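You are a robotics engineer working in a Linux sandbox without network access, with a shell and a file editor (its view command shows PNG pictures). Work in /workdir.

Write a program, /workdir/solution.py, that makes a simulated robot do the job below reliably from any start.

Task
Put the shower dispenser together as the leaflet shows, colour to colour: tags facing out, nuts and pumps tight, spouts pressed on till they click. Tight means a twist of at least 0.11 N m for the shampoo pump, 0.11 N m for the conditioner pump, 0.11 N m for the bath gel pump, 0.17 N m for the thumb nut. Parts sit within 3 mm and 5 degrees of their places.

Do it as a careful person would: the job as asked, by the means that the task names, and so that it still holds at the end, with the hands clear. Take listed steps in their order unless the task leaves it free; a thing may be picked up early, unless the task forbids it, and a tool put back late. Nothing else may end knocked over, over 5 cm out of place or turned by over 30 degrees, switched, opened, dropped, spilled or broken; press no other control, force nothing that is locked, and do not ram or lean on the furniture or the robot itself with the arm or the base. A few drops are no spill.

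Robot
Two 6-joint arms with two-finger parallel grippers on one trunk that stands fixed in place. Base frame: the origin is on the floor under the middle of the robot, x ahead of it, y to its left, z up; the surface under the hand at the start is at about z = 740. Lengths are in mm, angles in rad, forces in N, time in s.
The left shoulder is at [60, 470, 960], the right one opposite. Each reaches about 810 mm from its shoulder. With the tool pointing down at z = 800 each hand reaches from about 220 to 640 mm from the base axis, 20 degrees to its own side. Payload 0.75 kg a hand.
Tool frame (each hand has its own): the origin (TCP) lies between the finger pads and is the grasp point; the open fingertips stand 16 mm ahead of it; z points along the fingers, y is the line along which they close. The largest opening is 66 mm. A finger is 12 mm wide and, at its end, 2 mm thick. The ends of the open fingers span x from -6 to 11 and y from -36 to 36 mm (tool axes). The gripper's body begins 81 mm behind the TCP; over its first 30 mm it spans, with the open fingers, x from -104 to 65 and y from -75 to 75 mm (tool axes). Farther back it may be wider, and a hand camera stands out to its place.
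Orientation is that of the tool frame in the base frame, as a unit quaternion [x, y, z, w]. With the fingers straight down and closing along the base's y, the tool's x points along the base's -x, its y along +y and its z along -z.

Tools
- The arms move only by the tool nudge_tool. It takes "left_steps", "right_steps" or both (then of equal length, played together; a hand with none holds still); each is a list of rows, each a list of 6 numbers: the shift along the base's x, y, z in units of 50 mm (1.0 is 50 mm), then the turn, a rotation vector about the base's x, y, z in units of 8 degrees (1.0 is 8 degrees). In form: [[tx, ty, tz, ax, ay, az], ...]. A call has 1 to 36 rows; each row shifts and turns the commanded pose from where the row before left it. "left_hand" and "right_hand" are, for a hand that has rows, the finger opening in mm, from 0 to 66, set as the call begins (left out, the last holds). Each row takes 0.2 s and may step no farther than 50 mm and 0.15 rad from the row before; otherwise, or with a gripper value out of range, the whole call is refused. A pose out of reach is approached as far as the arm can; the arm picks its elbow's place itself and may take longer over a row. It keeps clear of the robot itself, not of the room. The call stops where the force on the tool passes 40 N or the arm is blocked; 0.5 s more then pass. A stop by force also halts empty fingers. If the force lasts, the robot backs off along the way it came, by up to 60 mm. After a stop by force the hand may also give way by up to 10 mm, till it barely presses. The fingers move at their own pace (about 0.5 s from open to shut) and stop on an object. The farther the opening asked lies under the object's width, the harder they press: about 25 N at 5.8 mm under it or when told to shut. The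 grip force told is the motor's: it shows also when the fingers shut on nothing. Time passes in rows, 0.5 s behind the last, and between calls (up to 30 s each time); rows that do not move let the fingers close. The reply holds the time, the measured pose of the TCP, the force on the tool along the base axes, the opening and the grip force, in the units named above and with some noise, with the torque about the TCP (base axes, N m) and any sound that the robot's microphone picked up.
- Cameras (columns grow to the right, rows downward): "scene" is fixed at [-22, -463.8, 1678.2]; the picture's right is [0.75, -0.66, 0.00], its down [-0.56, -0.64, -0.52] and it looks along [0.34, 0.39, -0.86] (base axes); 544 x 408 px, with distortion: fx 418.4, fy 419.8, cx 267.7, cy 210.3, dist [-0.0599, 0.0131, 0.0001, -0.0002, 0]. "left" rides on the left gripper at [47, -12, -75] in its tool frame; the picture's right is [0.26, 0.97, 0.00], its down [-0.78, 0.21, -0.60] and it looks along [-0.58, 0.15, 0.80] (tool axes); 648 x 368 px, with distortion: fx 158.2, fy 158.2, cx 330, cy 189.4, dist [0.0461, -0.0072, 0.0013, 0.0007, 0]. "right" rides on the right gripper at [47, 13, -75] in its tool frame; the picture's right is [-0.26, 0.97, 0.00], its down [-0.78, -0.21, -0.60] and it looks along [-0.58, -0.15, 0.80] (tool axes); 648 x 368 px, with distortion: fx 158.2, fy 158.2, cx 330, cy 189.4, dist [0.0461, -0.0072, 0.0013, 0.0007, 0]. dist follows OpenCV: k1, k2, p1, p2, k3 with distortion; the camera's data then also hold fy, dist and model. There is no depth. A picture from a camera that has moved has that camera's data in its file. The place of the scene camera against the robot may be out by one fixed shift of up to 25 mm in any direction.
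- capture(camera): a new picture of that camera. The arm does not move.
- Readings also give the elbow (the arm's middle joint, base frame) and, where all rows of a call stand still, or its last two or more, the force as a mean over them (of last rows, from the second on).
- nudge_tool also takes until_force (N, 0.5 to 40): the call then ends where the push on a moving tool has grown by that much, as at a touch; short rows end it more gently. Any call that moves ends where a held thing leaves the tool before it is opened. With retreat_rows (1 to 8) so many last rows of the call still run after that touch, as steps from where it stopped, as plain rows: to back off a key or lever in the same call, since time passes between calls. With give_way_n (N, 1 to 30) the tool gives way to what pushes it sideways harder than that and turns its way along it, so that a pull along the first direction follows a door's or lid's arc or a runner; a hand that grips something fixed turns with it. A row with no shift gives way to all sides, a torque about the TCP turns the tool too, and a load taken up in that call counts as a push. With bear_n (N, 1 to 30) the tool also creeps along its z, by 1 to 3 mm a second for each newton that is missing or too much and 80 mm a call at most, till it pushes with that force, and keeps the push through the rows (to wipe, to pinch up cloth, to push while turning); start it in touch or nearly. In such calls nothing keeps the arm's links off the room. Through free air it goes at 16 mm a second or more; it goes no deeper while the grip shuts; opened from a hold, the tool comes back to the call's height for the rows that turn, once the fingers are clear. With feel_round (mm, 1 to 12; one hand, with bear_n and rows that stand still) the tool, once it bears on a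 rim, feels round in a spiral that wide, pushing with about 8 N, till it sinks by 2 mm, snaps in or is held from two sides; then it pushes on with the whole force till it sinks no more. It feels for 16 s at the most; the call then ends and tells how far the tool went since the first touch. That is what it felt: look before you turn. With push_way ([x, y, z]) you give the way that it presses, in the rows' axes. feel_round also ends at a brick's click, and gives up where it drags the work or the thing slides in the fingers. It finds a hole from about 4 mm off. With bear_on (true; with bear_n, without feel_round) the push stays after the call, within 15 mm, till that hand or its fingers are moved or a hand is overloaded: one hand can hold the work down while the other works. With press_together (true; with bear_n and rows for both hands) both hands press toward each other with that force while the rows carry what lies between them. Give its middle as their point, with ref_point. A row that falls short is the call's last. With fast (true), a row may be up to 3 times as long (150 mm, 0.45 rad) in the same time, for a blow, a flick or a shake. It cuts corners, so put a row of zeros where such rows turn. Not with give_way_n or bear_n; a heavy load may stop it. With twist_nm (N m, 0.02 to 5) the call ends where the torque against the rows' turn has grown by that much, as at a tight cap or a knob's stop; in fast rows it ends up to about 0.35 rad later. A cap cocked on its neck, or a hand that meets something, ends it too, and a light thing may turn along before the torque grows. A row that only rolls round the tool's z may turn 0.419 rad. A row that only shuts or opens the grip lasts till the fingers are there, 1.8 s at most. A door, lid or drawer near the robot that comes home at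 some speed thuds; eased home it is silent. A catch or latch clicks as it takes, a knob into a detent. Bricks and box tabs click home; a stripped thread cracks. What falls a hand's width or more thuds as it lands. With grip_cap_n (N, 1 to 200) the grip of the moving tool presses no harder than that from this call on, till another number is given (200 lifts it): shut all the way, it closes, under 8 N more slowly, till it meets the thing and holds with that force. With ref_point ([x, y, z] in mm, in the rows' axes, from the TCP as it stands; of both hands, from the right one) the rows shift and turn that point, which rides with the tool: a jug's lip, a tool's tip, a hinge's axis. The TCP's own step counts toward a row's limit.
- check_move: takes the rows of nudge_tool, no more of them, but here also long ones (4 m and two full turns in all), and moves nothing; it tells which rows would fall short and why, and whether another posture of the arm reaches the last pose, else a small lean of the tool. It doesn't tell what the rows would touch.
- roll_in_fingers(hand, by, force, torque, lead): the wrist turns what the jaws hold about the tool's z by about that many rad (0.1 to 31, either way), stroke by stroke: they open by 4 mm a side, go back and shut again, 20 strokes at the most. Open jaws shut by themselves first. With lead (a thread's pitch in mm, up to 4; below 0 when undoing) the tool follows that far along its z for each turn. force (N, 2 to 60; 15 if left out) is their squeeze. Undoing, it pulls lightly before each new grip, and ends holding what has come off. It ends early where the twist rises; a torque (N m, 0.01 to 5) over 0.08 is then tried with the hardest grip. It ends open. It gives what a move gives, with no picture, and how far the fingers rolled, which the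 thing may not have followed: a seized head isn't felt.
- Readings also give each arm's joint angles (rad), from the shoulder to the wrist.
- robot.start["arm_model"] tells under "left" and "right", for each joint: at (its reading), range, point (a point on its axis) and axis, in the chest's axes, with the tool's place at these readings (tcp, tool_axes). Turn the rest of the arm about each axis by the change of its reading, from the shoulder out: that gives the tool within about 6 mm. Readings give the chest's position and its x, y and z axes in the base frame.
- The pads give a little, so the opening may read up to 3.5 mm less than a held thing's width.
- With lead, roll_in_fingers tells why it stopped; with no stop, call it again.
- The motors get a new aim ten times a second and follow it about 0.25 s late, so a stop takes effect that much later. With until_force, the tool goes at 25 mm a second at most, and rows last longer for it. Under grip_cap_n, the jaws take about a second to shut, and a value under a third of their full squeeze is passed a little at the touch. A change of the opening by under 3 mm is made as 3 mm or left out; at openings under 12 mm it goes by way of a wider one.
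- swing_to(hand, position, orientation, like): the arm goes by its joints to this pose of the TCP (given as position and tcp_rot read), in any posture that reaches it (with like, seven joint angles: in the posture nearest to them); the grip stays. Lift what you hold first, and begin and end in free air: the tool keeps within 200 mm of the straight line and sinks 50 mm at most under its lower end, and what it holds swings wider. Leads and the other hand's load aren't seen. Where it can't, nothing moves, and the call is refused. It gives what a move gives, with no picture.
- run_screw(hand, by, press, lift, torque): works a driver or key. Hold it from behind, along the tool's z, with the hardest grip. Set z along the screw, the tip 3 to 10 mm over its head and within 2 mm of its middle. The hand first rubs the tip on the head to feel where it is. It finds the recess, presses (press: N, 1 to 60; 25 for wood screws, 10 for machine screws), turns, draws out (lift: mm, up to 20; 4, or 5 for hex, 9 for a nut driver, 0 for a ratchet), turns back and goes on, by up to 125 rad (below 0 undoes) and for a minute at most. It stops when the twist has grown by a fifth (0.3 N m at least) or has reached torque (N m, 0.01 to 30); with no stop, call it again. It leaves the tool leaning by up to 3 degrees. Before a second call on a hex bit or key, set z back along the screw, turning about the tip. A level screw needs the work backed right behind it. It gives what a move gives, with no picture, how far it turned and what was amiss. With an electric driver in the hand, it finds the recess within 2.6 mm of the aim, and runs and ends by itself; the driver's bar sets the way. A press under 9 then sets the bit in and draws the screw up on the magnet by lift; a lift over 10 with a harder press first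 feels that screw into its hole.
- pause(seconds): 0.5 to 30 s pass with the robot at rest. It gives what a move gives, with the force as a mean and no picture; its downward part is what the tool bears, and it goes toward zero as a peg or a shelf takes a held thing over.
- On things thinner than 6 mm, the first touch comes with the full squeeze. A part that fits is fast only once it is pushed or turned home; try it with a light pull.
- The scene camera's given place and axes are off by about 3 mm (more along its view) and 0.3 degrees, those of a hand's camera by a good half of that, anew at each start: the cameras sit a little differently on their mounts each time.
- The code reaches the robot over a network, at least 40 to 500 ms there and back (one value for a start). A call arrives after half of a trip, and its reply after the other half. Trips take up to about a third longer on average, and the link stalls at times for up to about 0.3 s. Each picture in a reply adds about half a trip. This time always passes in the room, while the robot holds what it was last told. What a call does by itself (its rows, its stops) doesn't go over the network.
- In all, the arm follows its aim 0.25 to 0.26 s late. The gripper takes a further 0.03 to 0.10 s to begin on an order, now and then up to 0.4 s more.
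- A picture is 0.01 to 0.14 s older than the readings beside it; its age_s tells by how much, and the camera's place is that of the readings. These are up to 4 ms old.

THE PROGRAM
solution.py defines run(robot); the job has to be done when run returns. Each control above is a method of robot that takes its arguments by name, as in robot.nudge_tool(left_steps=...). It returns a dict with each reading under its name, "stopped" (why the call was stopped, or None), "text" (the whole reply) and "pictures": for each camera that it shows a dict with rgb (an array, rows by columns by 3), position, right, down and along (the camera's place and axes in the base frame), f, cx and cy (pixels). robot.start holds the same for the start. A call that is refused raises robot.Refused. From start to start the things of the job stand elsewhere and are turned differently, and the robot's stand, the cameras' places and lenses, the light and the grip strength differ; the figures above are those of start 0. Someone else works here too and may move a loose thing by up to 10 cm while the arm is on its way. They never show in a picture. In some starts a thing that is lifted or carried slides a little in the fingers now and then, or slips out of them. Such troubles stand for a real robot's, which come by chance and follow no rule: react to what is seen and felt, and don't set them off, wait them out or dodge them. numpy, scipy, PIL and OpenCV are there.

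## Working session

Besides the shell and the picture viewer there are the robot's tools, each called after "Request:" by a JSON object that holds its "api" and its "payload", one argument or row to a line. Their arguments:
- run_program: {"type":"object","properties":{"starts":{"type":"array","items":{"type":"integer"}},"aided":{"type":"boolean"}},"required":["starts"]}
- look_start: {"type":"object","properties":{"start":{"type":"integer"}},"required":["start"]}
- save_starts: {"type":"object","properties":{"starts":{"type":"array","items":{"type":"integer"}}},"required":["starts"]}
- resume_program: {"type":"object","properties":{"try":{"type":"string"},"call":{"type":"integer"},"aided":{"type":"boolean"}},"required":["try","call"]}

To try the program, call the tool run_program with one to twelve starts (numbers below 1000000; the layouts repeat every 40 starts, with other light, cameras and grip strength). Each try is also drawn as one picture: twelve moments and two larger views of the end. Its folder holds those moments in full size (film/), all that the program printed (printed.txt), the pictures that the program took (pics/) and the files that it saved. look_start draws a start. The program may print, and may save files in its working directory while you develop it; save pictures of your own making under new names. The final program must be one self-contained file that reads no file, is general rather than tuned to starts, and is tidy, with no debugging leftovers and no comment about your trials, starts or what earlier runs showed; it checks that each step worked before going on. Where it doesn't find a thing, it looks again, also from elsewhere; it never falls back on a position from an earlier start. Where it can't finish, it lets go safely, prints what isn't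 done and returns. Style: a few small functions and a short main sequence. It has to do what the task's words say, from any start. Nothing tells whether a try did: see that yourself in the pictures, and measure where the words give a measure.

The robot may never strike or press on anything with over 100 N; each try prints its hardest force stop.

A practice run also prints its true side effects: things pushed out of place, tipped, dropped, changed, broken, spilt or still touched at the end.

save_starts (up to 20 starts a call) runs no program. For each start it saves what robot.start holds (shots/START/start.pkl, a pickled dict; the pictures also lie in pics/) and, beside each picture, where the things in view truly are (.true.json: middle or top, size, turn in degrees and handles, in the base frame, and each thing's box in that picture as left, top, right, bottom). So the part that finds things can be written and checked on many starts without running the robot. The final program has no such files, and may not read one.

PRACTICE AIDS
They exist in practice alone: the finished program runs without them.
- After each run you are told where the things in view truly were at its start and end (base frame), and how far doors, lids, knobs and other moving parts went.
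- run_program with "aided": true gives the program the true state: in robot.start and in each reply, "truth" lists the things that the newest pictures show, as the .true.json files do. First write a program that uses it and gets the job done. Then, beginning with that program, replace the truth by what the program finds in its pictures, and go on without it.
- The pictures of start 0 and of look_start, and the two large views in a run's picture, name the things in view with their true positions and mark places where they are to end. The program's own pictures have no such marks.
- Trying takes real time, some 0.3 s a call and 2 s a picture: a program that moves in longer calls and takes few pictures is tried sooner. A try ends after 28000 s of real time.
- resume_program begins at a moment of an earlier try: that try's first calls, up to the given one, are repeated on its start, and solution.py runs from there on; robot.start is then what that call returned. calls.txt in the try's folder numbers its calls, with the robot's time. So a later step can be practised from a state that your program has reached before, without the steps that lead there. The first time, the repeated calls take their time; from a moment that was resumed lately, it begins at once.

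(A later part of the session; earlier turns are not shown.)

```bash
cd /workdir; cat src/e_plan.py; cat src/t_plan.py src/notes.py src/sm.py src/exp.py
```

```text
from d_arm import *  # DEV

# ---------------------------------------------------------------- keeping clear

GRIPPER_BLOCKS = ((-19, 19, -75.5, 75.5, -99, -78), (-36, 19, -21, 21, -135, -88), (-112, -60, -25, 25, -136, -94),
                  (-60, -36, -12, 12, -135, -114), (19, 66, -28, 28, -94, -69), (-32, 32, -32, 32, -200, -135))
ROBOT_BASE = (-300, 168, -650, 650, 0, 833, 0)
BASE_MARGIN = 11.0
PARKED_HAND = {"left": (120, 390, 390, 600, 1070, 1400, 0), "right": (120, 390, -600, -390, 1070, 1400, 0)}


def skin(corners, step=9.0):
    """Points all over the hull of some corners."""
    points = []
    for a, b, c in corners[ConvexHull(corners).simplices]:
        n = int(max(norm(a - b), norm(b - c), norm(c - a)) / step) + 1
        points += [a + (b - a) * i / n + (c - a) * j / n for i in range(n + 1) for j in range(n + 1 - i)]
    points = np.r_[corners, points]
    return points[np.unique((points / step * 1.3).round(), axis=0, return_index=True)[1]]


@lru_cache(None)
def gripper_skin(opening):
    wedge = np.r_[box(-4, 9, 0, 2.5, 16, 16), box(26, 26, 6, 29, -43, -56), box(-29, -29, 6, 29, -50, -58), box(-19, 19, 7, 28, -76, -76)]
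    pair = [skin((wedge + [0, opening / 2, 0]) * [1, s, 1], 6.0) for s in (-1, 1)]
    return np.vstack(pair + [skin(box(*block), 12.0) for block in GRIPPER_BLOCKS])


def in_reach(arm, tool):
    return norm(tool[:3, 3] - tool[:3, 2] * HAND - SHOULDER[arm.side]) < UPPER + FOREARM


def leaning(tool):
    return 1.2 * np.arccos(min(1, -tool[2, 2]))


class Room:
    """What a hand has to keep off: the robot itself, and some things, each at a pose."""

    def __init__(self, poses):
        placed = [(np.eye(4), s) for s in (*PARKED_HAND.values(), ROBOT_BASE)]
        placed += [(pose, s) for thing, pose in poses.items() for s in thing.solids]
        solids = np.array([s for _, s in placed], float)
        self.half, self.grown = (solids[:, 1:6:2] - solids[:, 0:6:2]) / 2, solids[:, 6]
        self.into = np.array([inv(pose @ shift(*c)) for (pose, _), c in zip(placed, solids[:, 0:6:2] + self.half)])
        self.strains = {}

    def distances(self, points, which):
        into = self.into[which]
        out = np.maximum(abs(into[:, :3, :3] @ points.T + into[:, :3, 3:]) - self.half[which][:, :, None], 0) ** 2
        return np.sqrt(np.maximum(np.sqrt(out[:, 0] + out[:, 1]) - self.grown[which][:, None], 0) ** 2 + out[:, 2])

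    def distance(self, points, side="left", cap=40.0):
        """How far each point is from the nearest solid, as far as one arm is concerned."""
        near = self.distances(points[::max(1, len(points) // 50)], slice(None)).min(1) < cap + 30
        near[list(PARKED_HAND).index(side)] = False
        return self.distances(points, near).min(0, initial=cap)

    def clearance(self, arm, q, opening, load=None):
        """How far the hand, the forearm and a load (points in the tool's frame) stay from everything.

        The fingertips count as farther off than they are, since they are meant to come close.
        """
        f = arm.calibration.trunk(arm.side) @ frames(arm.side, q + arm.calibration.bend(arm.side, q))
        hand = gripper_skin(2 * round(opening / 2))
        points = apply(f[6], hand)
        if points[:, 0].min() < ROBOT_BASE[1] + 50:
            over = np.maximum(apply(forward(arm.side, q), hand)[:, ::2] - ROBOT_BASE[1::4], 0)
            if norm(over, axis=1).min() < BASE_MARGIN:
                return 0.0
        free = np.minimum(self.distance(points, arm.side, 30), points[:, 2] - TABLE)
        least = (free * np.interp(hand[:, 2], [-20, 5], [1, 5])).min()
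        least = min(least, self.distance(np.linspace(f[2, :3, 3], f[3, :3, 3], 10), arm.side, 68).min() - 38)
        if load is not None:
            points = apply(f[6], load)
            least = min(least, self.distance(points, arm.side).min(), points[:, 2].min() - TABLE)
        return least

    def strain(self, arm, tool, opening, way):
        """What speaks against coming to a tool pose from `way` off; infinite where it cannot be done."""
        if not in_reach(arm, tool):
            return np.inf
        key = (arm.side, opening, (np.r_[tool.ravel(), way].round(2) + 0.0).tobytes())
        if key not in self.strains:
            self.strains[key], path, free = np.inf, [], np.inf
            for offset in (0 * way, way / 2, way, -8 * UP):
                path.append(arm.joints(shift(*offset) @ tool, 0.1))
                if path[-1] is None or abs(path[-1] - path[0]).max() > 1.0:
                    return np.inf
            for q in path[:3]:
                free = min(free, self.clearance(arm, q, opening))
                if free < 2.5:
                    return np.inf
            _, _, elbow, _, wrist, _ = np.min(path, 0)
            self.strains[key] = (12 / free + 6 * max(0, 0.65 - elbow) + 6 * max(0, 0.6 - wrist)
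                                 + 0.15 * abs(path[0][[3, 5]]).sum() + leaning(tool))
        return self.strains[key]


def load_points(thing, pose):
    return apply(pose, thing.model.points[::max(1, len(thing.model.points) // 250)])


def home(arm):
    out = np.sign(SHOULDER[arm.side][1])
    return inverse(arm.side, shift(270, 500 * out, 1090) @ tool_down(0.15 * out))


def ways_out(arm, q):
    """Stops that lead from a pose up into free air, if need be sideways first, each way with its length."""
    yield 0, [q]
    for aside, angle, height in [(0, 0, height) for height in (45, 100, 170, 250)] + list(product((70, 130), range(0, 360, 45), [200])):
        tool = shift(*apply(turn(2, angle * DEG), (aside, 0, 0))) @ forward(arm.side, q)
        wrist = tool[:3, 3] - tool[:3, 2] * HAND - SHOULDER[arm.side] + height * UP
        inward = min(0, np.sqrt(max(598 ** 2 - wrist[2] ** 2, 150 ** 2)) - norm(wrist[:2])) * unit(wrist[:2])
        stops = [inverse(arm.side, pose) for pose in [tool] * (aside > 0) + [shift(*inward, height) @ tool]]
        if all(stop is not None and abs(stop - q).max() < 1.8 for stop in stops):
            yield height + 2 * aside, [q] + [np.clip(stop, JOINT_LOW + 0.03, JOINT_HIGH - 0.03) for stop in stops]


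def route(room, arm, start, goal, opening, thing=None, in_hand=None):
    """Joint readings, one a row, that lead clear of everything from start to goal; None if none do."""
    load = None if thing is None else load_points(thing, in_hand)
    ends = [(forward(arm.side, q)[:3, 3], room.clearance(arm, q, opening, load)) for q in (start, goal)]
    upright = isinstance(thing, Refill) and max(tilt_of(forward(arm.side, q) @ in_hand) for q in (start, goal)) + 0.25

    @lru_cache(None)
    def leg(a, b, straight):
        rows, since = [], 0.0
        for q in arm.sweep(np.array(a), np.array(b), 10.5, straight) or [None]:
            if q is None or upright and tilt_of(forward(arm.side, q) @ in_hand) > upright:
                return None if straight else leg(a, b, True)
            at, free = forward(arm.side, q)[:3, 3], room.clearance(arm, q, opening, load)
            if free < min(18, *(0.7 * own + 0.06 * norm(at - end) - 1 for end, own in ends)):
                return None
            since += 10.5
            if since >= min(42, 1.6 * free):
                rows, since = rows + [q], 0.0
        return rows + [np.array(b)] * (since > 0)

    def through(stops):
        legs = [(tuple(a), tuple(b), False) for a, b in zip(stops, stops[1:])]
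        return sum((leg(*key) for key in legs), []) if all(leg(*key) is not None for key in legs) else None

    outs = islice((way for way in ways_out(arm, start) if through(way[1]) is not None), 5)
    ins = islice((way for way in ways_out(arm, goal) if through(way[1][::-1]) is not None), 5)
    ways = [(up + down + 700 * len(middle), out + middle + into[::-1]) for (up, out), (down, into), middle in product(outs, ins, ([], [home(arm)]))]
    return next(filter(None, (through(stops) for _, stops in sorted(ways, key=itemgetter(0)))), None)


# ---------------------------------------------------------------- choosing hand and grip

Hold = namedtuple("Hold", "cost arm grip width pose way then", defaults=[None] * 3)
SET_DOWN = 4.0
WIDE, NARROW = 16, 10


def way_up(thing, pose, grip, ledges=()):
    """The rise from a grip that takes the fingers clear of the thing, and the thing clear of its ledges."""
    return UP * max(thing.top(pose) - pose[2] @ grip[:, 3] + 45, max(ledges, default=0) + 20)


def ranked(room, holds, spare):
    """Those of some holds that an open hand can come to, each with its strain added, the cheapest first."""
    queue = [(hold.cost + leaning(hold.pose @ hold.grip) + 0.4, False, k) for k, hold in enumerate(holds)]
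    heapify(queue)
    while queue:
        cost, final, k = heappop(queue)
        hold = holds[k]
        if final:
            yield hold._replace(cost=cost)
        else:
            strain = room.strain(hold.arm, hold.pose @ hold.grip, min(66, hold.width + spare), hold.way)
            if strain < np.inf:
                heappush(queue, (hold.cost + strain, True, k))


def all_holds(arms, thing):
    return [Hold(cost, arm, grip, width) for (cost, grip, width), arm in product(thing.grips, arms)]


def takes(room, holds, thing, pose):
    """Those of the holds by which a thing can be taken from a pose, from above or along the fingers.

    A grip is made a little shallower where the fingertips would meet what the thing lies on.
    """
    pose = shift(z=max(0, TABLE - min(pose[2, 3], apply(pose, thing.model.corners)[:, 2].min()))) @ pose
    options = []
    for hold, askew in product(holds, (0, *thing.askew)):
        tool = pose @ hold.grip @ PADS @ turn(0, askew * DEG) @ inv(PADS)
        if tool[2, 2] < -0.5 and in_reach(hold.arm, tool):
            half = min(66, hold.width + WIDE) / 2 + 2.5
            tips = apply(tool, box(-4, 9, -half, half, 16, 16)[::2]) + np.arange(7)[:, None, None] * UP
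            free = np.minimum(room.distance(tips.reshape(-1, 3), cap=2).reshape(7, 4), tips[:, :, 2] - TABLE).min(1)
            for rise in np.flatnonzero(free > 0.9)[:1]:
                grip = inv(pose) @ shift(z=rise) @ pose @ hold.grip
                first = Hold(hold.cost + rise ** 2 / 16 + abs(askew) / 4, hold.arm, grip, hold.width, shift(z=rise) @ tool @ inv(grip), way_up(thing, pose, grip))
                options += [first] + [first._replace(cost=first.cost + 2, way=10 * UP - 55 * tool[:3, 2])] * int(tool[2, 2] > -0.95)
    return ranked(room, options, WIDE)


def puts(room, holds, thing, goal, ledges=()):
    """Those of the holds by which a thing can be put down at a goal, or in a pose that looks the same."""
    goals, ways = [goal @ spin for spin in thing.alike], [way_up(thing, goal, hold.grip, ledges) for hold in holds]
    return ranked(room, [Hold(*hold[:4], pose, way, hold) for hold, way in zip(holds, ways) for pose in goals
                         if pose[2] @ hold.grip[:, 2] < 0.1], NARROW)


def free_spots(room, thing):
    """Poses just above the bare table with room around them, those that both hands reach easily first."""
    rest = min(thing.rests, key=lambda rest: rest[2, 3])
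    rest = shift(*-apply(rest, thing.model.centre)[:2]) @ rest
    yaws = np.arange(0, 2 * np.pi / (len(thing.alike) if rest[2, 2] > 0.9 else 1), np.pi / 4)
    spots = []
    for x, y, yaw in product(range(250, 581, 35), range(-455, 456, 35), yaws):
        pose = on_table(x, y, yaw, SET_DOWN) @ rest
        points = load_points(thing, pose)[::10]
        free = room.distance(np.r_[points, points + 70 * UP], cap=60).min()
        if free > 18:
            spots.append((np.hypot(x - 60, abs(y) + 470) - 3 * free, pose))
    return [pose for _, pose in sorted(spots, key=itemgetter(0))]


def set_downs(room, holds, thing, onward=None):
    """Ways to set a thing down on the table; with `onward`, so that one of those holds can take it again."""
    found = []
    for k, spot in enumerate(free_spots(room, thing) if holds else []):
        for more in [0] if onward is None else [hold.cost for hold in islice(takes(room, onward, thing, shift(z=-SET_DOWN) @ spot), 1)]:
            found += [put._replace(cost=put.cost + more + 3) for put in islice(puts(room, holds, thing, spot), 1)]
        if k > 60 and len(found) > 15:
            break
    return sorted(found, key=itemgetter(0))[:6]


def transfers(room, arms, holds, thing, goal):
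    """Ways to bring a held thing to a goal, or else to a spot where it can be gripped anew, the best first."""
    found = list(islice(puts(room, [hold for hold in holds if hold.width > thing.firm - 6], thing, goal, thing.ledges), 6))
    if not found or found[0].cost > 11:
        usual = [hold for hold in all_holds(arms, thing) if hold.cost <= 2 and (thing.rests[0] @ hold.grip)[2, 2] < -0.6]
        onward = [put for hold in usual for put in islice(puts(room, [hold], thing, goal, thing.ledges), 1)]
        found += set_downs(room, holds[:12] * bool(onward), thing, onward)
    return sorted(found, key=itemgetter(0))


def best_stroke(room, arms, thing, place):
    """How to turn a part on its thread with the least ado: (worth, arm, grip, first angle, last angle)."""
    height, width = thing.hold
    angles, best = np.arange(-24, 25) * 15 * DEG, (0,)
    for lean, arm in product(range(0, 61, 6), arms):
        grip = shift(z=height + 3 * ramp(lean, 0, 30)) @ tool_down(0, lean * DEG) @ shift(z=-PADS[2, 3])
        low, last = None, None
        for angle in angles if best[0] < (6 if lean < 12 else 3.2) / (1 + lean / 40) else ():
            tool = place @ turn(2, angle) @ grip
            q = arm.joints(tool) if room.strain(arm, tool, width + NARROW, 30 * UP) < 8 else None
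            low = angle if q is None or last is None or abs(q - last).max() > 0.6 else max(low, angle - 5.5)
            last = q
            best = max(best, ((angle - low) / (1 + lean / 40), arm, grip, angle, low), key=itemgetter(0))
    return best


# ---------------------------------------------------------------- making room


def hardship(arms, steps, poses, holder, part):
    """How awkward it will be to take a part and fit it, with the holder and the other things at these poses."""
    before = sum(steps[:[part in step for step in steps].index(True)], [])
    room = Room({**{thing: pose for thing, pose in poses.items() if thing.place is None or thing is holder},
                 **{thing: poses[holder] @ thing.place for thing in before}})
    holds, goal = all_holds(arms, part), poses[holder] @ part.place
    costs = [next(takes(room, holds, part, poses[part]), [30])[0]] if part in poses else []
    if part.thread:
        costs.append(3 + 1.5 / (best_stroke(room, arms, part, goal)[0] + 0.05))
    else:
        costs.append(next(puts(room, holds, part, goal, part.ledges), [30])[0])
    return sum(max(0, cost - 3.5) for cost in costs)


def dragged(pose, point, pull):
    """Where the holder ends when it is dragged by one of its points."""
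    for _ in range(8):
        x, y, _ = pose[:3, :3] @ point
        spin = (x * pull[1] - y * pull[0]) / 8 / (x * x + y * y + 140 ** 2)
        pose = moved(pose, [pull[0] / 8 + spin * y, pull[1] / 8 - spin * x, 0, 0, 0, spin])
    return pose


def best_pull(arms, steps, poses, holder):
    """A hold on the holder and a pull that make the job much easier; None if there is no need or no way."""
    now = {part: hardship(arms, steps, poses, holder, part) for part in sum(steps, [])}
    least, best = sum(now.values()) - 4, None
    note('hardship', {p.name: round(c) for p, c in now.items() if c > 0.5})  # DEV
    others, pose = Room({thing: pose for thing, pose in poses.items() if thing is not holder}), poses[holder]
    outline = skin(box(-145, 145, -55, 55, 2, 8))
    room, free = Room(poses), min(12, others.distance(apply(pose, outline)).min())
    holds = {round(hold.grip[0, 3] / 100): hold for hold in list(takes(room, all_holds(arms, holder), holder, pose))[::-1]}
    for length, angle, hold in product((45, 25, 75), range(0, 360, 30), holds.values()):
        pull = apply(turn(2, angle * DEG), (length, 0, 0))
        way = [dragged(pose, hold.grip[:3, 3], pull * share) for share in (0.5, 1)]
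        total, then = length / 50, {**poses, holder: way[1]}
        if total < least and all(others.distance(apply(at, outline)).min() >= free for at in way):
            total += (hold.cost + Room(then).strain(hold.arm, way[1] @ hold.grip, hold.width + NARROW, hold.way)) / 4
            for part in sorted(now, key=now.get, reverse=True):
                total += hardship(arms, steps, then, holder, part) if total < least else 0
            if total < least:
                least, best = total, (hold, way[1])
    return best
from data import *
import survey,time,os
NAME={v:k for k,v in COL.items()}
class PA(Arm):
    def __init__(s,side,cal): s.side=side;s.calibration=cal;s.q=home(s)
def parts():
    def three(K,y,z): return [K(NAME[c]+' '+K.__name__.lower(),shift(x,y,z),c) for c,x in BAY.items()]
    return [three(Tag,CLIP,8),three(Refill,ROW,8),[Plate('lock plate',shift(0,ROW,121.5))],[Nut('thumb nut',shift(x,ROW,127.5)) for x in(-POST,POST)],three(Pump,ROW,132),three(Spout,ROW,158)]
def layout(s):
    T=survey.things(s);steps=parts();P=sum(steps,[]);H=Holder('dispenser holder');th=[H,*P,PlateRest('rest'),TagStand('tag stand'),PumpStand('pump stand'),Leaflet('leaflet'),Roll('roll')]
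    f=f'/workdir/view/found_{s}.pkl';F=pickle.load(open(f,'rb')) if os.path.exists(f) else []
    for t in th:
        c=[x for x in T if x['name']==t.name];g=[x for x in F if x[0]==t.name and x[1] is not None]
        if g and (isinstance(t,(Pump,Fixture)) or not c): t.pose=g[0][1]
        elif c:
            t.pose=true_pose(c[0]);T.remove(c[0])
            if isinstance(t,Pump): t.pose=shift(*c[0]['centre'])@turn(2,(c[0]['yaw']-90)*DEG)@turn(1,c[0]['tilt']*DEG)@shift(z=37)
    th[-5].pose=P[6].pose@shift(z=-12)
    return H,steps,th
def RM(th,but=None): return Room({t:t.pose for t in th if t.pose is not None and t is not but})
if __name__=='__main__':
  notes.STATE['f']=open('/tmp/tp_notes'+sys.argv[1],'w')
  for s in map(int,sys.argv[1:]):
    H,steps,th=layout(s);cal=Calibration();arms=[PA(x,cal) for x in SHOULDER];out=[];t0=time.time();H0=H.pose;note('start',s)
    for k in range(3):
        b=best_pull(arms,steps,{t:t.pose for t in th if t.pose is not None},H)
        if b is None: break
        H.pose=b[1];g=gap(H0,H.pose)/UNITS;out.append(f'PULL({g[0]:.0f},{g[1]:.0f},{g[5]:.0f})')
    t1=time.time()
    for step in steps:
        side=SHOULDER['left' if isinstance(step[0],(Tag,Refill,Plate)) else 'right']
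        for p in sorted(step,key=lambda p:-norm((H.pose@p.place)[:3,3]-side)):
            G=H.pose@p.place@shift(z=p.thread);o=type(p).__name__[:2]
            for k in range(3):
                if p.pose is None: o+='?';break
                room=RM(th,p);tk=list(takes(room,all_holds(arms,p),p,p.pose));m=None
                for c in transfers(room,arms,tk,p,G):
                    a=c.arm;q1=a.joints(shift(*c.then.way)@c.then.pose@c.grip);direct=norm((c.pose-G)[:3,3])<1;q2=a.joints(shift(*c.way)@c.pose@c.grip)
                    if not route(RM(th),a,a.q,q1,min(66,c.width+WIDE)): o+='a'
                    elif not route(room,a,q1,q2,c.width,p,inv(c.grip)): o+='b'
                    else: m=c;break
                if m is None:
                    o+=f'!FAIL({p.name[:4]} {p.pose[0,3]:.0f},{p.pose[1,3]:.0f} takes {len(tk)} free {len(list(takes(RM([t for t in th if t.place is None]),all_holds(arms,p),p,p.pose)))} puts {len(list(islice(puts(room,all_holds(arms,p),p,G,p.ledges),3)))})';break
                o+=f"{a.side[0].upper()}{m.cost:.0f}";[setattr(x,'q',home(x)) for x in arms];a.q=q2;p.pose=m.pose
                if direct: break
                p.pose=shift(z=-SET_DOWN)@min((m.pose@x for x in p.alike),key=lambda x:x[2,0].round(3));o+='>'
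            p.pose=H.pose@p.place
            if p.thread:
                b=best_stroke(RM(th,p),arms,p,p.pose);o+=f'[{180-tilt_of(b[2])/DEG:.0f}:{b[3]-b[4]:.1f}]'.replace('[0:5.5]','') if b[0] else '[FAIL]'
            out+=[o]*(len(o)>4)
    print(s,*out,round(t1-t0),round(time.time()-t1),flush=True)
import numpy as np,time
np.set_printoptions(precision=2,suppress=True,linewidth=200)
STATE=dict(f=None,t=0,n=0,pic=-1)
def note(*a):
    s=' '.join(f'{x:.2f}' if isinstance(x,(float,np.floating)) else str(x) for x in a)
    if STATE['f']: print(f"[{STATE['n']} t{STATE['t']:.0f} p{STATE['pic']}]",s,file=STATE['f'],flush=True)
    else: print(s)
import pickle
class Logged:
    """wraps the robot; every call and its reply go to log.pkl"""
    def __init__(s,robot):
        s._r=robot;s.start=robot.start;s.Refused=robot.Refused;s.f=open('log.pkl','wb');STATE['f']=open('notes.txt','w');s.truth={}
        s._keep('start',{},robot.start)
    def _keep(s,name,kw,r):
        import cv2
        STATE['t']=r.get('time',STATE['t'])
        if name=='capture': STATE['pic']+=1
        out={k:v for k,v in r.items() if k not in('pictures','arm_model')}
        if name=='capture': out['pictures']={c:{**p,'rgb':cv2.imencode('.png',p['rgb'],[cv2.IMWRITE_PNG_COMPRESSION,1])[1]} for c,p in r['pictures'].items()}
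        pickle.dump(dict(name=name,kw=kw,r=out,n=STATE['n'],extra=STATE.pop('extra',None)),s.f);s.f.flush()
        s.last=r
    def __getattr__(s,name):
        def call(**kw):
            r=getattr(s._r,name)(**kw);STATE['n']+=1;s._keep(name,kw,r);return r
        return call
def load(run,start=None):
    import glob,cv2
    f=open(glob.glob(f'/workdir/runs/{int(run):03d}_start{"*" if start is None else start}/log.pkl')[0],'rb');L=[]
    try:
        while 1: L.append(pickle.load(f))
    except Exception: pass
    return L
def pics(L):
    out=[];r=None
    for l in L:
        if 'time' in l['r'] and 'left_position' in l['r']: r=l['r']
        if l['name']=='capture': c=l['kw']['camera'];out.append(dict(cam=c,raw=l['r']['pictures'][c],r=r,truth=l['r'].get('truth'),n=l['n'],extra=l['extra']))
    return out
def pic(s):
    import cv2
    return {**s['raw'],'rgb':cv2.imdecode(s['raw']['rgb'],1)}
OFF={'holder':(0,0,69),'refill':(0,0,69),'tag':(0,0,17),'plate':(0,0,3),'nut':(0,0,6),'pump':(0,0,-37),'spout':(0,-13,10)}
def compare(bench,thing,pose):
    """truth minus estimate, in the holder's frame"""
    from a_kin import apply,on_table,inv,DEG,yaw_of
    T=bench.robot.last.get('truth');T=T['things'] if isinstance(T,dict) else (T or [])
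    for t in T:
        if t['name']=='dispenser holder': STATE['H']=on_table(*t['centre'][:2],t['yaw']*DEG)
    c=[t for t in T if t['name']==thing.name]
    if not c or 'H' not in STATE: return ''
    L=inv(bench.calibration.holder())@pose;e=apply(L,OFF[thing.name.split()[-1]]);t=min(c,key=lambda t:np.linalg.norm(apply(inv(STATE['H']),t['centre'])-e))
    return f"TRUE {(apply(inv(STATE['H']),t['centre'])-e).round(1)} yaw {(t['yaw']-(yaw_of(STATE['H'])+yaw_of(L))/DEG+180)%360-180:.0f} tilt {t['tilt']}"
def checkpoint(bench,part):
    r=bench.robot;bench.robot=None
    for a in bench.arms: a.robot=None
    pickle.dump((bench,STATE.get('H')),open(f"ck_{STATE['n']}.pkl",'wb'));bench.robot=r
    for a in bench.arms: a.robot=r
    note('=====',part.name,'real',round(time.time()-T0))
T0=time.time()
def where(robot,name):
    from a_kin import apply,inv
    T=robot.last.get('truth');T=T['things'] if isinstance(T,dict) else (T or [])
    return ' '.join(f"<{apply(inv(STATE['H']),t['centre']).round()} t{t['tilt']}>" for t in T if t['name']==name)
# sm.py RUN [-v]: one line a start, and its troubles
from data import *
import glob,re,os
PL={'tag':(CLIP,25),'refill':(ROW,77),'plate':(ROW,124.3),'nut':(ROW,133.2),'pump':(ROW,95),'spout':(ROW-13,168)}
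def final(L):
    T={};N=[]
    for l in L:
        ts=tl(l['r'].get('truth'))
        for t in ts:
            if t['name']=='dispenser holder': H=on_table(*t['centre'][:2],t['yaw']*DEG);T.setdefault('H0',H);T['H']=H
        for t in ts:
            if 'H' in T and t['name'].split()[-1] in PL:
                c=apply(inv(T['H']),t['centre']);k=t['name']
                if k=='thumb nut':
                    if c[2]<100: continue
                    k=('L' if c[0]<0 else 'R')+' nut'
                T[k]=(c,(t['yaw']-yaw_of(T['H'])/DEG+180)%360-180,t['tilt'])
    out=[]
    for k in [f'{p} {n}' for n in('tag','refill','pump','spout') for p in COL]+['lock plate','L nut','R nut']:
        n=k.split()[-1];p=k[:-len(n)-1];x=BAY[COL[p]] if p in COL else {'lock':0,'L':-POST,'R':POST}[p]
        if k not in T: out.append(f'{p[0]}{n}?');continue
        c,y,t=T[k];d=c-(x,*PL[n]);m={'refill':90,'plate':180,'nut':1e-3,'pump':1e-3}.get(n,360);y=(y+m/2)%m-m/2
        if norm(d)>25: out.append(f'{p[0]}{n}!')
        elif norm(d)>2.6 or abs(y)>2.5 or t>2.5: out.append(f'{p[0]}{n}({d[0]:.0f},{d[1]:.0f},{d[2]:.0f};{y:.0f},{t})')
    if 'H' in T:
        g=gap(T['H0'],T['H'])/UNITS
        if norm(g)>4: out.append(f'H({g[0]:.0f},{g[1]:.0f};{g[5]:.0f})')
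    return out
if __name__=='__main__':
  for d in sorted(glob.glob(f'/workdir/runs/{int(sys.argv[1]):03d}_start*'),key=lambda d:int(d.split('start')[-1])):
    s=int(d.split('start')[-1]);N=open(d+'/notes.txt').read().split('\n');L=notes.load(sys.argv[1],s);t=max(l['r'].get('time',0) for l in L)
    f=final(L);bad=sum(x[-1] in'!?' for x in f)
    print(f'#{s}/{s%40} t{t:.0f} n{len(L)} stirs',sum('raked' in l for l in N),*([f'{bad} missing'] if bad>3 else []),*[x for x in f if bad<=3 or x[-1] not in '!?'])
    part=''
    for k,l in enumerate(N):
        if '=====' in l: part=l.split('===== ')[1].split(' real')[0]
        if 'TROUBLE' in l or 'END' in l or 'Error' in l: print('    ',part+':',re.sub(r'the (left|right) arm was stopped: stopped|; the commanded.*|TROUBLE ','',l)[:130],*(x.strip()[:90] for x in N[k-3:k] if 'Error' in l and 'File' in x))
    p=open(d+'/printed.txt').read().strip() if os.path.exists(d+'/printed.txt') else ''
    if p: print('     >>',p[:90])
import g_job,pickle,os,notes,json
from g_job import *
def run(robot):
    cfg=json.load(open('/workdir/src/cfg.json'))
    if cfg.get('hook'): __import__(cfg['hook'])
    if robot.start['time']>1:
        bench,H=pickle.load(open(cfg['ck'],'rb'));bench.robot=robot;notes.STATE['n']=int(cfg['ck'].split('_')[-1][:-4])
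        if H is not None: notes.STATE['H']=H
        for a in bench.arms: a.robot=robot
        try: g_job.assemble(bench)
        except Trouble as t: note('END',t)
        for a in bench.arms: park(bench,a)
    else: g_job.run(robot)
```

```bash
cd /workdir; cat src/c_vision.py; cat solution.py src/build.py src/data.py src/top.py src/show.py src/tr.py
```

```text
from b_models import *  # DEV

# ---------------------------------------------------------------- fitting shapes to pictures


class Picture:
    """One picture, with the camera's pose as it was given and the things known to stand in the way."""

    def __init__(self, data):
        self.rgb = np.ascontiguousarray(data["rgb"], np.uint8)
        self.size = np.array(self.rgb.shape[1::-1])
        self.focal = np.array([data["f"], data.get("fy", data["f"])])
        self.centre = np.array([data["cx"], data["cy"]]) - 0.5
        self.dist = np.array(data.get("dist", np.zeros(5)), float)
        u, _, v = np.linalg.svd(np.array([data["right"], data["down"], data["along"]], float).T)
        self.given = shift(*data["position"])
        self.given[:3, :3] = u @ v
        self.screens = []

    def pixels(self, points):
        """Where points of the camera's frame show."""
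        z = np.maximum(points[..., 2], 1e-3)
        x, y = points[..., 0] / z, points[..., 1] / z
        r = np.minimum(x * x + y * y, 6.5)
        k1, k2, p1, p2 = self.dist[:4]
        g = 1 + k1 * r + k2 * r * r
        xy = np.stack([x * g + 2 * p1 * x * y + p2 * (r + 2 * x * x), y * g + p1 * (r + 2 * y * y) + 2 * p2 * x * y], -1)
        return np.clip(xy * self.focal + self.centre, -9e3, 9e3)

    def rays(self, pixels):
        xy = ((np.asarray(pixels, float) - self.centre) / self.focal).reshape(-1, 1, 2)
        xy = cv2.undistortPointsIter(xy, np.eye(3), self.dist, None, None, (3, 30, 1e-8))[:, 0]
        return unit(np.c_[xy, np.ones(len(xy))])

    def shows(self, points, screens=None, border=3):
        """Which points of the camera's frame are in the picture and not hidden."""
        uv = self.pixels(points)
        ok = (points[:, 2] > 10) & np.all((uv > border) & (uv < self.size - 1 - border), 1)
        reach, rays = norm(points, axis=1), unit(points)
        for model, pose in self.screens if screens is None else screens:
            near = ok & (norm(np.cross(rays, apply(pose, model.centre)), axis=1) < model.radius)
            if near.any():
                ok[near] = model.cast(inv(pose)[:3, 3], rays[near] @ pose[:3, :3])[0] > reach[near] - 1
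        return ok


@lru_cache(4)
def smoothed(picture):
    """The picture a little blurred: as it is, and in linear light."""
    levels = np.linspace(0, 1, 256, dtype=np.float32)
    return [cv2.GaussianBlur(cv2.LUT(picture.rgb, 255 * levels ** power), (0, 0), 0.6) for power in (1, 2.2)]


def sample(image, pixels):
    return cv2.remap(image, pixels.astype(np.float32), None, cv2.INTER_LINEAR, borderMode=cv2.BORDER_REPLICATE)


HUE = {"green": (-0.7, 1.6, -0.9), "pink": (0.7, -1.6, 0.9), "yellow": (0.2, 0.75, -2.7)}


def likeness(colours, material):
    """For rows of colours taken across an edge: a number that falls where the material ends."""
    r, g, b = np.moveaxis(colours, -1, 0)
    light = r + g + b + 15
    level = light.mean(-1, keepdims=True)
    if material == "black":
        return -light / level
    if material == "white":
        return 3 * b / level
    if material == "bright":
        return -np.cumsum(norm(np.diff(colours, axis=-2, prepend=colours[..., :1, :]), axis=-1), -1) / level
    return {"green": 2 * (g - r), "pink": 2 * (r + b - 2 * g), "yellow": r + g - 2 * b}.get(material, 3 * (b - r)) / light


def visible_outline(picture, model, pose, screens=None):
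    """Outline of a model at `pose` in the camera's frame: its points, pixels, normals and materials."""
    i, out, material = model.outline(inv(pose)[:3, 3])
    points, out = apply(pose, model.points[i]), out @ pose[:3, :3].T
    uv = picture.pixels(points)
    along = unit(picture.pixels(points + model.tangent[i] @ pose[:3, :3].T * 0.1) - uv)
    normal = along[:, ::-1] * [1, -1]
    normal *= np.sign(np.sum(normal * (picture.pixels(points + out * 0.1) - uv), 1))[:, None]
    keep = np.unique(np.c_[(uv / 1.5).round(), normal.round()], axis=0, return_index=True)[1]
    aside = out * norm(points, axis=1)[:, None] * 2 / picture.focal[0]
    for s in (-1, 1):
        keep = keep[picture.shows((points + s * aside)[keep], screens)]
    return model.points[i[keep]], uv[keep], normal[keep], material[keep]


def nearest_edges(picture, uv, normal, material, reach):
    """Along each normal: how far off the best edge of that material lies, and how sure it is (0 to 1)."""
    steps = np.arange(-reach - 1.5, reach + 1.6, 0.5)
    line = uv[:, None] + normal[:, None] * steps[:, None]
    beside = (normal[:, ::-1] * [0.8, -0.8])[:, None]
    soft, linear = (sum(sample(image, line + s * beside) for s in (-1, 0, 1)) / 3 for image in smoothed(picture))
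    like = np.zeros(soft.shape[:2])
    for m in set(material):
        like[material == m] = likeness(soft[material == m], m)
        if m in HUE:
            linear[material == m] += (linear[material == m] @ HUE[m])[..., None] * HUE[m]
    slope = norm(linear[:, 1:-3] - linear[:, 3:-1] + linear[:, :-4] - linear[:, 4:], axis=2)
    peak = (slope[:, 1:-1] >= slope[:, :-2]) & (slope[:, 1:-1] > slope[:, 2:])
    steps = steps[3:-3]
    score = np.where(peak, np.minimum(like[:, 1:-5] - like[:, 5:-1], 0.6), 0) * np.exp(-0.5 * (steps / reach) ** 2)
    row, best = np.arange(len(uv)), score.argmax(1)
    a, b, c = (slope[row, best + k] for k in range(3))
    offset = steps[best] + np.clip(0.25 * (a - c) / np.minimum(a - 2 * b + c, -1e-6), -0.25, 0.25)
    return offset, np.clip((score[row, best] - 0.04) / 0.12, 0, 1)


class Fit:
    """The pose that lays a model's outline on the edges of one or more views.

    A view is (picture, pose of the reference frame in the camera's, screens); `spread` is how far
    the guess may be off along and about the axes of the frame `about`, by default its own.
    """

    def __init__(self, views, model, guess, spread, reaches=(6, 4, 3, 2), about=None):
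        self.pose, self.share, self.count, self.information = guess, 0.0, 0, np.zeros((6, 6))
        about = guess if about is None else about
        inner, x, prior = inv(about) @ guess, np.zeros(6), np.diag(1 / np.square(spread))
        for reach in reaches:
            pairs, sure = [], []
            for picture, frame, screens in views:
                points, uv, normal, material = visible_outline(picture, model, frame @ about @ pose_of(x) @ inner, screens)
                if len(uv):
                    offset, weight = nearest_edges(picture, uv, normal, material, reach)
                    pairs.append((picture, frame @ about, apply(inner, points), uv + normal * offset[:, None], normal))
                    sure.extend(weight)
            self.shown = len(sure)
            if len(sure) < 8:
                return
            for softness in (0.5, 0.35, 0.25):
                miss = self.misses(pairs, x + np.eye(7, 6) * 1e-4)
                miss, slopes = miss[6], (miss[:6] - miss[6]) / 1e-4
                weight = np.array(sure) / (1 + (miss / (reach * softness)) ** 2) * 2 / reach ** 2
                information = slopes * weight @ slopes.T
                x -= np.linalg.solve(information + prior, slopes @ (weight * miss) + prior @ x)
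        hit = (np.array(sure) > 0) & (abs(self.misses(pairs, [x])[0]) < 1.2)
        self.pose, self.share, self.count, self.information = about @ pose_of(x) @ inner, hit.mean(), hit.sum(), information

    def worth(self):
        return self.count / (self.shown + 20)

    @staticmethod
    def misses(pairs, sixes):
        steps = np.array([pose_of(x) for x in sixes])
        out = []
        for picture, frame, points, edge, normal in pairs:
            poses = (frame @ steps).transpose(0, 2, 1)
            out.append(np.sum((picture.pixels(points @ poses[:, :3, :3] + poses[:, 3:, :3]) - edge) * normal, -1))
        return np.hstack(out)


def fit_on_table(views, thing, guess, off):
    """Fit a resting thing that may be `off` mm from the guess."""
    spread = [off, off, 1.5, thing.rock, thing.rock, off / thing.model.radius]
    fit = Fit(views, thing.model, guess, spread, (7, 5, 4, 3, 2), shift(*guess[:3, 3]))
    fit.pose = thing.turned_like(fit.pose, guess)
    return fit


# ---------------------------------------------------------------- finding things by their colours

LEVELS = np.array([4, 11, 17, 24, 31, 50, 75, 100, 118, 160, 215])
WOOD = np.array([0.23, -0.35])
WHOLE_TABLE = (160, 920, -635, 650)


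def ramp(values, none, full):
    return np.clip((values - none) / (full - none), 0, 1)


def colour_maps(picture):
    """For each material, how much each pixel looks like it (0 to 255), with the wood as white balance."""
    r, g, b = np.moveaxis(np.log(smoothed(picture)[0] + 8), -1, 0)
    red, blue, light = r - g, b - g, g - 4.8
    wood = np.hypot(red - WOOD[0], blue - WOOD[1]) < 0.12
    if wood.mean() > 0.03:
        red, blue, light = (c - np.float32(np.median(c[wood]) - w) for c, w in zip((red, blue, light), (*WOOD, 0)))
    grey = ramp(np.hypot(red, blue), 0.33, 0.18)
    maps = {"green": ramp(red, -0.1, -0.2) * ramp(blue, -0.15, -0.35), "pink": ramp(red + blue, 0.1, 0.28),
            "yellow": ramp(blue + 1.5 * red - 0.2 * light, -0.09, -0.22) * ramp(red, 0.04, 0.12), "steel": grey,
            "white": grey * ramp(light, -0.5, 0.1), "slate": grey * ramp(light, 0.4, -0.1), "black": grey * ramp(light, -0.4, -0.9)}
    return {material: (image * 255).astype(np.uint8) for material, image in maps.items()}


def blot(picture, mask, points):
    """Clear the mask where the hull of some points of the camera's frame shows."""
    points = points[points[:, 2] > 0.3 * norm(points, axis=1)]
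    if len(points):
        hull = cv2.convexHull(picture.pixels(points).round().astype(np.int32))
        cv2.polylines(cv2.fillConvexPoly(mask, hull, 0), [hull], True, 0, 4)


def spread_out(points, count):
    """Some of the points, as far apart as they can be."""
    chosen, far = [], np.full(len(points), np.inf)
    while len(chosen) < count and far.max() > 3:
        chosen.append(points[far.argmax()])
        far = np.minimum(far, norm(points - chosen[-1], axis=1))
    return chosen


def probes(model, rest):
    """For each material of a resting thing, points in and around it: (level, x and y, weight)."""
    rng, edge, out = np.random.default_rng(0), apply(rest, model.points), {}
    for material in sorted(set(model.material) - {"bright", "unseen", "none"}):
        own = model.material[model.piece] == material
        a = np.sort(rng.choice(np.flatnonzero(own), 6000))
        b = a[np.lexsort((rng.random(len(a)), model.piece[a]))]
        inside = edge[a] + (edge[b] - edge[a]) * rng.uniform(0.05, 0.5, (len(a), 1))
        around = edge[a] + 7 * unit(rng.normal(size=inside.shape) * [1, 1, 0])
        around = around[cKDTree(np.r_[inside, edge[a]][:, :2]).query(around[:, :2])[0] > 5]
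        depth = cKDTree(around[:, :2]).query(inside[:, :2])[0]
        for points, weight in ((inside[depth > 6.5], 1), (around, -1)):
            level = LEVELS[abs(points[:, 2:] - LEVELS).argmin(1)]
            chosen = spread_out(np.c_[points[:, :2], level][abs(points[:, 2] - level) < 3.6], 60)
            out.setdefault(material, []).extend((p[2], p[:2], weight / len(chosen)) for p in chosen)
    return out


class Finder:
    """Lays the colours of some pictures over the table, level by level, and scans them for a shape."""

    def __init__(self, pictures, cameras, area=WHOLE_TABLE):
        self.pictures, self.cameras, self.area = pictures, cameras, area
        self.maps = [colour_maps(p) for p in pictures]
        self.open = [{kind: np.full(p.size[::-1], 255, np.uint8) for kind in (*BAY, "grey", "high", "low")} for p in pictures]
        for picture, masks in zip(pictures, self.open):
            for (model, pose), kind in product(picture.screens, ("high", "low")):
                for k in range(len(model.pieces)):
                    blot(picture, masks[kind], apply(pose, model.points[model.piece == k]))

    def rule_out(self, thing):
        """Let nothing else be found in the pixels that a known thing explains or hides."""
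        for k, (material, _) in enumerate(thing.model.pieces):
            points = apply(thing.pose, thing.model.points[thing.model.piece == k])
            for picture, camera, masks in zip(self.pictures, self.cameras, self.open):
                blot(picture, masks.get(material, masks["grey"]), apply(inv(camera), points))
                blot(picture, masks["low"], apply(inv(camera), points[points[:, 2] > TABLE + 36]))

    def layer(self, material, level, cell, pad):
        """The share of the views that show the material, for each cell at that height."""
        x, y = (np.arange(low + (1.5 - pad) * cell, high + (pad + 4) * cell, 4 * cell) for low, high in (self.area[:2], self.area[2:]))
        grid = np.stack(np.meshgrid(x, y, TABLE + level, indexing="ij"), -1)[:, :, 0]
        total = np.zeros((2, 4 * len(x), 4 * len(y)), np.float32)
        for picture, camera, maps, masks in zip(self.pictures, self.cameras, self.maps, self.open):
            points = apply(inv(camera), grid)
            weight = (points[..., 2] > 0.3 * norm(points, axis=-1)) * (300 / np.clip(norm(points, axis=-1), 200, 600)) ** 3
            uv, weight = (cv2.resize(a.astype(np.float32), None, fx=4, fy=4) for a in (picture.pixels(points), weight))
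            weight *= cv2.remap(masks.get(material, masks["grey"]) & masks["low" if level < 36 else "high"], uv, None, cv2.INTER_NEAREST)
            total[0] += weight * cv2.remap(maps[material], uv, None, cv2.INTER_LINEAR)
            total[1] += weight
        return cv2.GaussianBlur(((total[0] / 255 + 3) / (total[1] + 10)) ** 2, (0, 0), 0.5)

    def scan(self, thing, rest, count=4):
        """The likeliest poses of a thing that rests in a given way, each with its score."""
        cell, spots = (3.0 if thing.model.radius < 80 else 6.0), probes(thing.model, rest)
        pad = int(max(norm(xy) for group in spots.values() for _, xy, _ in group) / cell) + 2
        layers = {(m, level): self.layer(m, level, cell, pad) for m in spots for level in {spot[0] for spot in spots[m]}}
        nx, ny = (int((high - low) / cell) for low, high in (self.area[:2], self.area[2:]))
        span = 2 * np.pi / (len(thing.alike) if abs(rest[2, 2]) > 0.9 else 1)
        best, best_yaw = np.zeros((nx, ny), np.float32), np.zeros((nx, ny))
        for yaw in np.arange(0, span, 2 / pad):
            score, spin = 1, turn(2, yaw)[:2, :2] / cell
            for material, group in spots.items():
                match = np.zeros((nx, ny), np.float32)
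                for level, xy, weight in group:
                    i, j = (spin @ xy + pad).round().astype(int)
                    cv2.scaleAdd(layers[material, level][i:i + nx, j:j + ny], weight, match, match)
                score = score * np.maximum(match if material == thing.model.material[0] else 0.4 + match, 0)
            best_yaw[score > best] = yaw
            best = np.maximum(best, score)
        found = []
        for _ in range(count):
            i, j = np.unravel_index(best.argmax(), best.shape)
            found.append((best[i, j], on_table(self.area[0] + i * cell, self.area[2] + j * cell, best_yaw[i, j]) @ rest))
            cv2.circle(best, (int(j), int(i)), 6, 0, -1)
        return found

    def check(self, thing, pose, others):
        """Fit a thing near a pose in the views that show it best."""
        views = []
        for picture, camera in zip(self.pictures, self.cameras):
            points = apply(inv(camera) @ pose, thing.model.points[::len(thing.model.points) // 30])
            screens = picture.screens + [(other.model, inv(camera) @ other.pose) for other in others]
            shown = picture.shows(points, screens).mean() if picture.shows(points, []).mean() > 0.3 else 0
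            views.append((shown ** 2 / norm(points, axis=1).mean(), (picture, inv(camera), screens)))
        views = [view for worth, view in sorted(views, key=lambda v: -v[0])[:3] if worth > 0]
        return fit_on_table(views, thing, pose, 6)

    def find(self, thing, rests, others, least):
        """The best pose for a thing at which that share of its outline is seen; None if there is none."""
        best = (0.03, None)
        for score, pose in sorted((c for rest in rests for c in self.scan(thing, rest)), key=lambda c: -c[0])[:8]:
            if score > best[0]:
                fit = self.check(thing, pose, others)
                if fit.share > least and score * fit.share ** 2 > best[0]:
                    best = (score * fit.share ** 2, fit.pose)
                    self.last = np.array([score, fit.share])  # DEV
        return best[1]
import sys; sys.path.insert(0,'/workdir/src')
import notes, traceback
def run(robot):
    import exp
    try: exp.run(notes.Logged(robot))
    except Exception: notes.note(traceback.format_exc())
import re,sys,glob
out=[]
for f in sorted(glob.glob('/workdir/src/[a-h]_*.py')):
    out+= [l for l in open(f).read().split('\n') if not l.rstrip().endswith('# DEV')]+['']
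s='\n'.join(out)
s=re.sub(r'\n{4,}','\n\n\n',s).rstrip()+'\n'
open(sys.argv[1] if len(sys.argv)>1 else '/workdir/src/final.py','w').write(s)
compile(s,'x','exec');print(len(s.split('\n')),'lines')
import sys; sys.path.insert(0,'/workdir/dev')
from e_plan import *
import notes,pickle
COL={'shampoo':'green','conditioner':'pink','bath gel':'yellow'}
OTHER={}
def tl(t): return t['things'] if isinstance(t,dict) else (t or [])
def true_pose(t):
    k=t['name'].split()[-1];o={'holder':shift(z=-69),'refill':shift(z=-69),'tag':shift(z=-17),'plate':shift(z=-3),'nut':shift(z=-6),'pump':shift(z=37),'spout':shift(0,13,-10),'stand':shift(z=-60)}[k]
    return shift(*t['centre'])@turn(2,t['yaw']*DEG)@turn(0,t['tilt']*DEG*(t['tilt']>20))@o
@lru_cache(None)
def true_model(name):
    k=name.split()[-1];c=COL.get(name[:-len(k)-1]);f=globals()[k+'_shape'];return Model(f(c) if c else f(),2.5 if k=='holder' else 1.2)
class FakeArm:
    def __init__(s,side,cal): s.side=side;s.calibration=cal
def jq(side,r): return np.delete(r[side+"_joint angles"],2)*([1]*6 if side=="right" else [-1,1,1,-1,1,-1])
def load(run,start,upto=None):
    S=notes.pics(notes.load(run,start))[:upto];cal=Calibration();arms={s:FakeArm(s,cal) for s in('left','right')};P=[];T={}
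    for s in S:
        p=Picture(notes.pic(s));p.cam=s['cam'];p.r=s['r'];P.append(p);p.truth=tl(s['truth'])
        for t in p.truth:
            if t['name'].split()[-1] in('holder','refill','tag','plate','nut','pump','spout'): T[(t['name'],*t['centre'])]=t
            elif t['name'] not in OTHER: OTHER[t['name']]=t
    for side,a in arms.items():
        m=[inv(forward(side,jq(side,p.r)))@p.given for p in P if p.cam==side]
        if m: a.mount=moved(m[0],np.median([gap(m[0],x) for x in m],0))
    for p in P:
        if p.cam!='scene':
            p.arm=arms[p.cam];p.q=inverse(p.cam,p.given@inv(p.arm.mount));p.opening=p.r[p.cam+'_gripper_width'];p.screens=[(fingers(round(p.opening)),inv(p.arm.mount))]
    return P,list(T.values()),cal,arms
def calibrated(run,start):
    P,T,cal,arms=load(run,start);import os;f=f'/workdir/view/cal_{run}_{start}.npy'
    if os.path.exists(f): cal.x=np.load(f)
    else:
        H=true_pose([t for t in T if 'holder' in t['name']][0]);cal.loosen_holder(.5,H)
        for side,a in arms.items():
            ps=[p for p in P if p.cam==side]
            for p in (ps[0],ps[5],ps[6],ps[7]):
                fit=Fit([(p,np.eye(4),[])],fingers(round(p.opening)),inv(cal.mount(a)),[1.5]*3+[.003]*3,(10,6,4,3,2));cal.learn(lambda x:inv(cal.mount(a,x)),fit)
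            for k,p in enumerate(ps[6:]+ps[:6]):
                p.screens=[(fingers(round(p.opening)),inv(cal.mount(a)))];ex=lambda x:inv(cal.camera(p,x))@cal.holder(x);wide=k<3
                fit=max((Fit([(p,np.eye(4),None)],HOLDER,ex(None)@shift(dx,dy),[10,10,10,.06,.06,.06],(10,8,6,4,3,2) if wide else (6,4,3,2)) for dx,dy in ([(0,0),(12,0),(-12,0),(0,12),(0,-12)] if wide else [(0,0)])),key=lambda f:f.share)
                if fit.share>.55 and fit.count>100: cal.learn(ex,fit)
                else: note('bad',fit.share,fit.count)
        np.save(f,cal.x)
    for p in P:
        if p.cam!='scene': p.pose=cal.camera(p);p.screens=[(fingers(round(p.opening)),inv(cal.mount(p.arm)))]
        else: p.pose=p.given
    return P,T,cal,arms
STARTS=[31,18,1,9,23,26,29,34,38,14,20,22]
if __name__=='__main__':
    for s in STARTS:
        notes.STATE['f']=open(f'/tmp/cal{s}.txt','w');P,T,cal,arms=calibrated(30,s)
        for side in arms: x=cal.state(side);print(s,x[0]/DEG,x[1,1:5]/DEG,x[2]/UNITS,x[3]/UNITS)
from t_plan import *
from show import mont
def top(th,S=.52):
    im=np.full((int(650*S),int(1180*S),3),235,np.uint8)
    def px(p): return np.c_[(590-p[:,1])*S,(800-p[:,0])*S].astype(np.int32)
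    for sh in SHOULDER.values(): cv2.circle(im,tuple(px(sh[None])[0].tolist()),int(590*S),(200,200,255),1)
    for t in th:
        if t.pose is None: continue
        col={'green':(0,160,0),'pink':(180,100,255),'yellow':(0,190,230),'slate':(60,60,60)}.get(t.model.material[0],(255,0,0) if isinstance(t,Nut) else (120,120,120))
        for *b,r in t.solids:
            P=np.vstack([box(*b)+[r*np.cos(a),r*np.sin(a),0] for a in np.arange(12)*np.pi/6]);cv2.polylines(im,[cv2.convexHull(px(apply(t.pose,P)))],True,col,1)
    cv2.line(im,(0,int(632*S)),(999,int(632*S)),(0,0,0),1);return im
if __name__=='__main__': mont([top(layout(int(s))[2],.42) for s in sys.argv[1:]],3,'/workdir/view/a.png',1,True,sys.argv[1:])
import sys; sys.path.insert(0,'/workdir/dev')
from c_vision import *
from mont import mont
import notes
def draw(p,items,scale=2,gamma=.7,rgb=None):
    im=cv2.resize((255*((p.rgb if rgb is None else rgb)[...,::-1]/255)**gamma).astype(np.uint8),None,fx=scale,fy=scale,interpolation=cv2.INTER_CUBIC)
    for it in items:
        model,M=it[:2];col=it[2] if len(it)>2 else (0,0,255)
        _,uv,_,_=visible_outline(p,model,M,it[3] if len(it)>3 else None)
        for u,v in (uv+.5)*scale: im[int(v),int(u)]=col
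    return im
if __name__=='__main__':
    # show.py RUN[_START] cols scale ids
    a=sys.argv;rs=a[1].split('_');P=notes.pics(notes.load(*rs));ids=[int(i) for i in a[4:]]
    mont([(255*(notes.pic(P[i])['rgb'][...,::-1]/255)**.8).astype(np.uint8) for i in ids],int(a[2]),'/workdir/view/a.png',float(a[3]),True,[str(i) for i in ids])
# tr.py RUN START a b [name]: notes between calls a and b, with the part's true offset from its place
from sm import *
run,s,a,b=map(int,sys.argv[1:5]);L=notes.load(run,s);N=open(f'/workdir/runs/{run:03d}_start{s}/notes.txt').read().split('\n');name=None;H=None;last=None;HH={}
o=int(N[0][1:].split()[0]) if 'real' in N[0] else 0
for k,l in enumerate(L):
    for t in tl(l['r'].get('truth')):
        if t['name']=='dispenser holder': H=on_table(*t['centre'][:2],t['yaw']*DEG)
    HH[k+o]=H
for l in N:
    if not l.startswith('['): continue
    n=int(l[1:].split()[0])
    if '=====' in l: name=l.split('===== ')[1].split(' real')[0]
    if a<=n<=b and not re.search(r'\] (ink|learn|settle|STOPPED)' if '-a' not in sys.argv else 'xxx',l):
        nm=sys.argv[5] if len(sys.argv)>5 and sys.argv[5]!='-a' else name;x=''
        c=[t for t in tl(L[n-o]['r'].get('truth')) if t['name']==nm]
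        if c and HH[n] is not None:
            k=nm.split()[-1];p=nm[:-len(k)-1];t=max(c,key=lambda t:t['centre'][2]);e=apply(inv(HH[n]),t['centre']);e-=(BAY[COL[p]] if p in COL else 0 if p=='lock' else np.sign(e[0])*POST,*PL[k])
            x=f"<{e[0]:.0f} {e[1]:.0f} {e[2]:.0f} y{(t['yaw']-yaw_of(HH[n])/DEG+180)%360-180:.0f} t{t['tilt']}>"
        l=re.sub(r'(\d\.\d)\d(?=[\d\s.e+-]*\])',r'\1',l);print(re.sub(r'\[ ','[',re.sub(r' +',' ',re.sub(r' t\d+ ',' ',l)))[:150],x if x!=last else '');last=x
```

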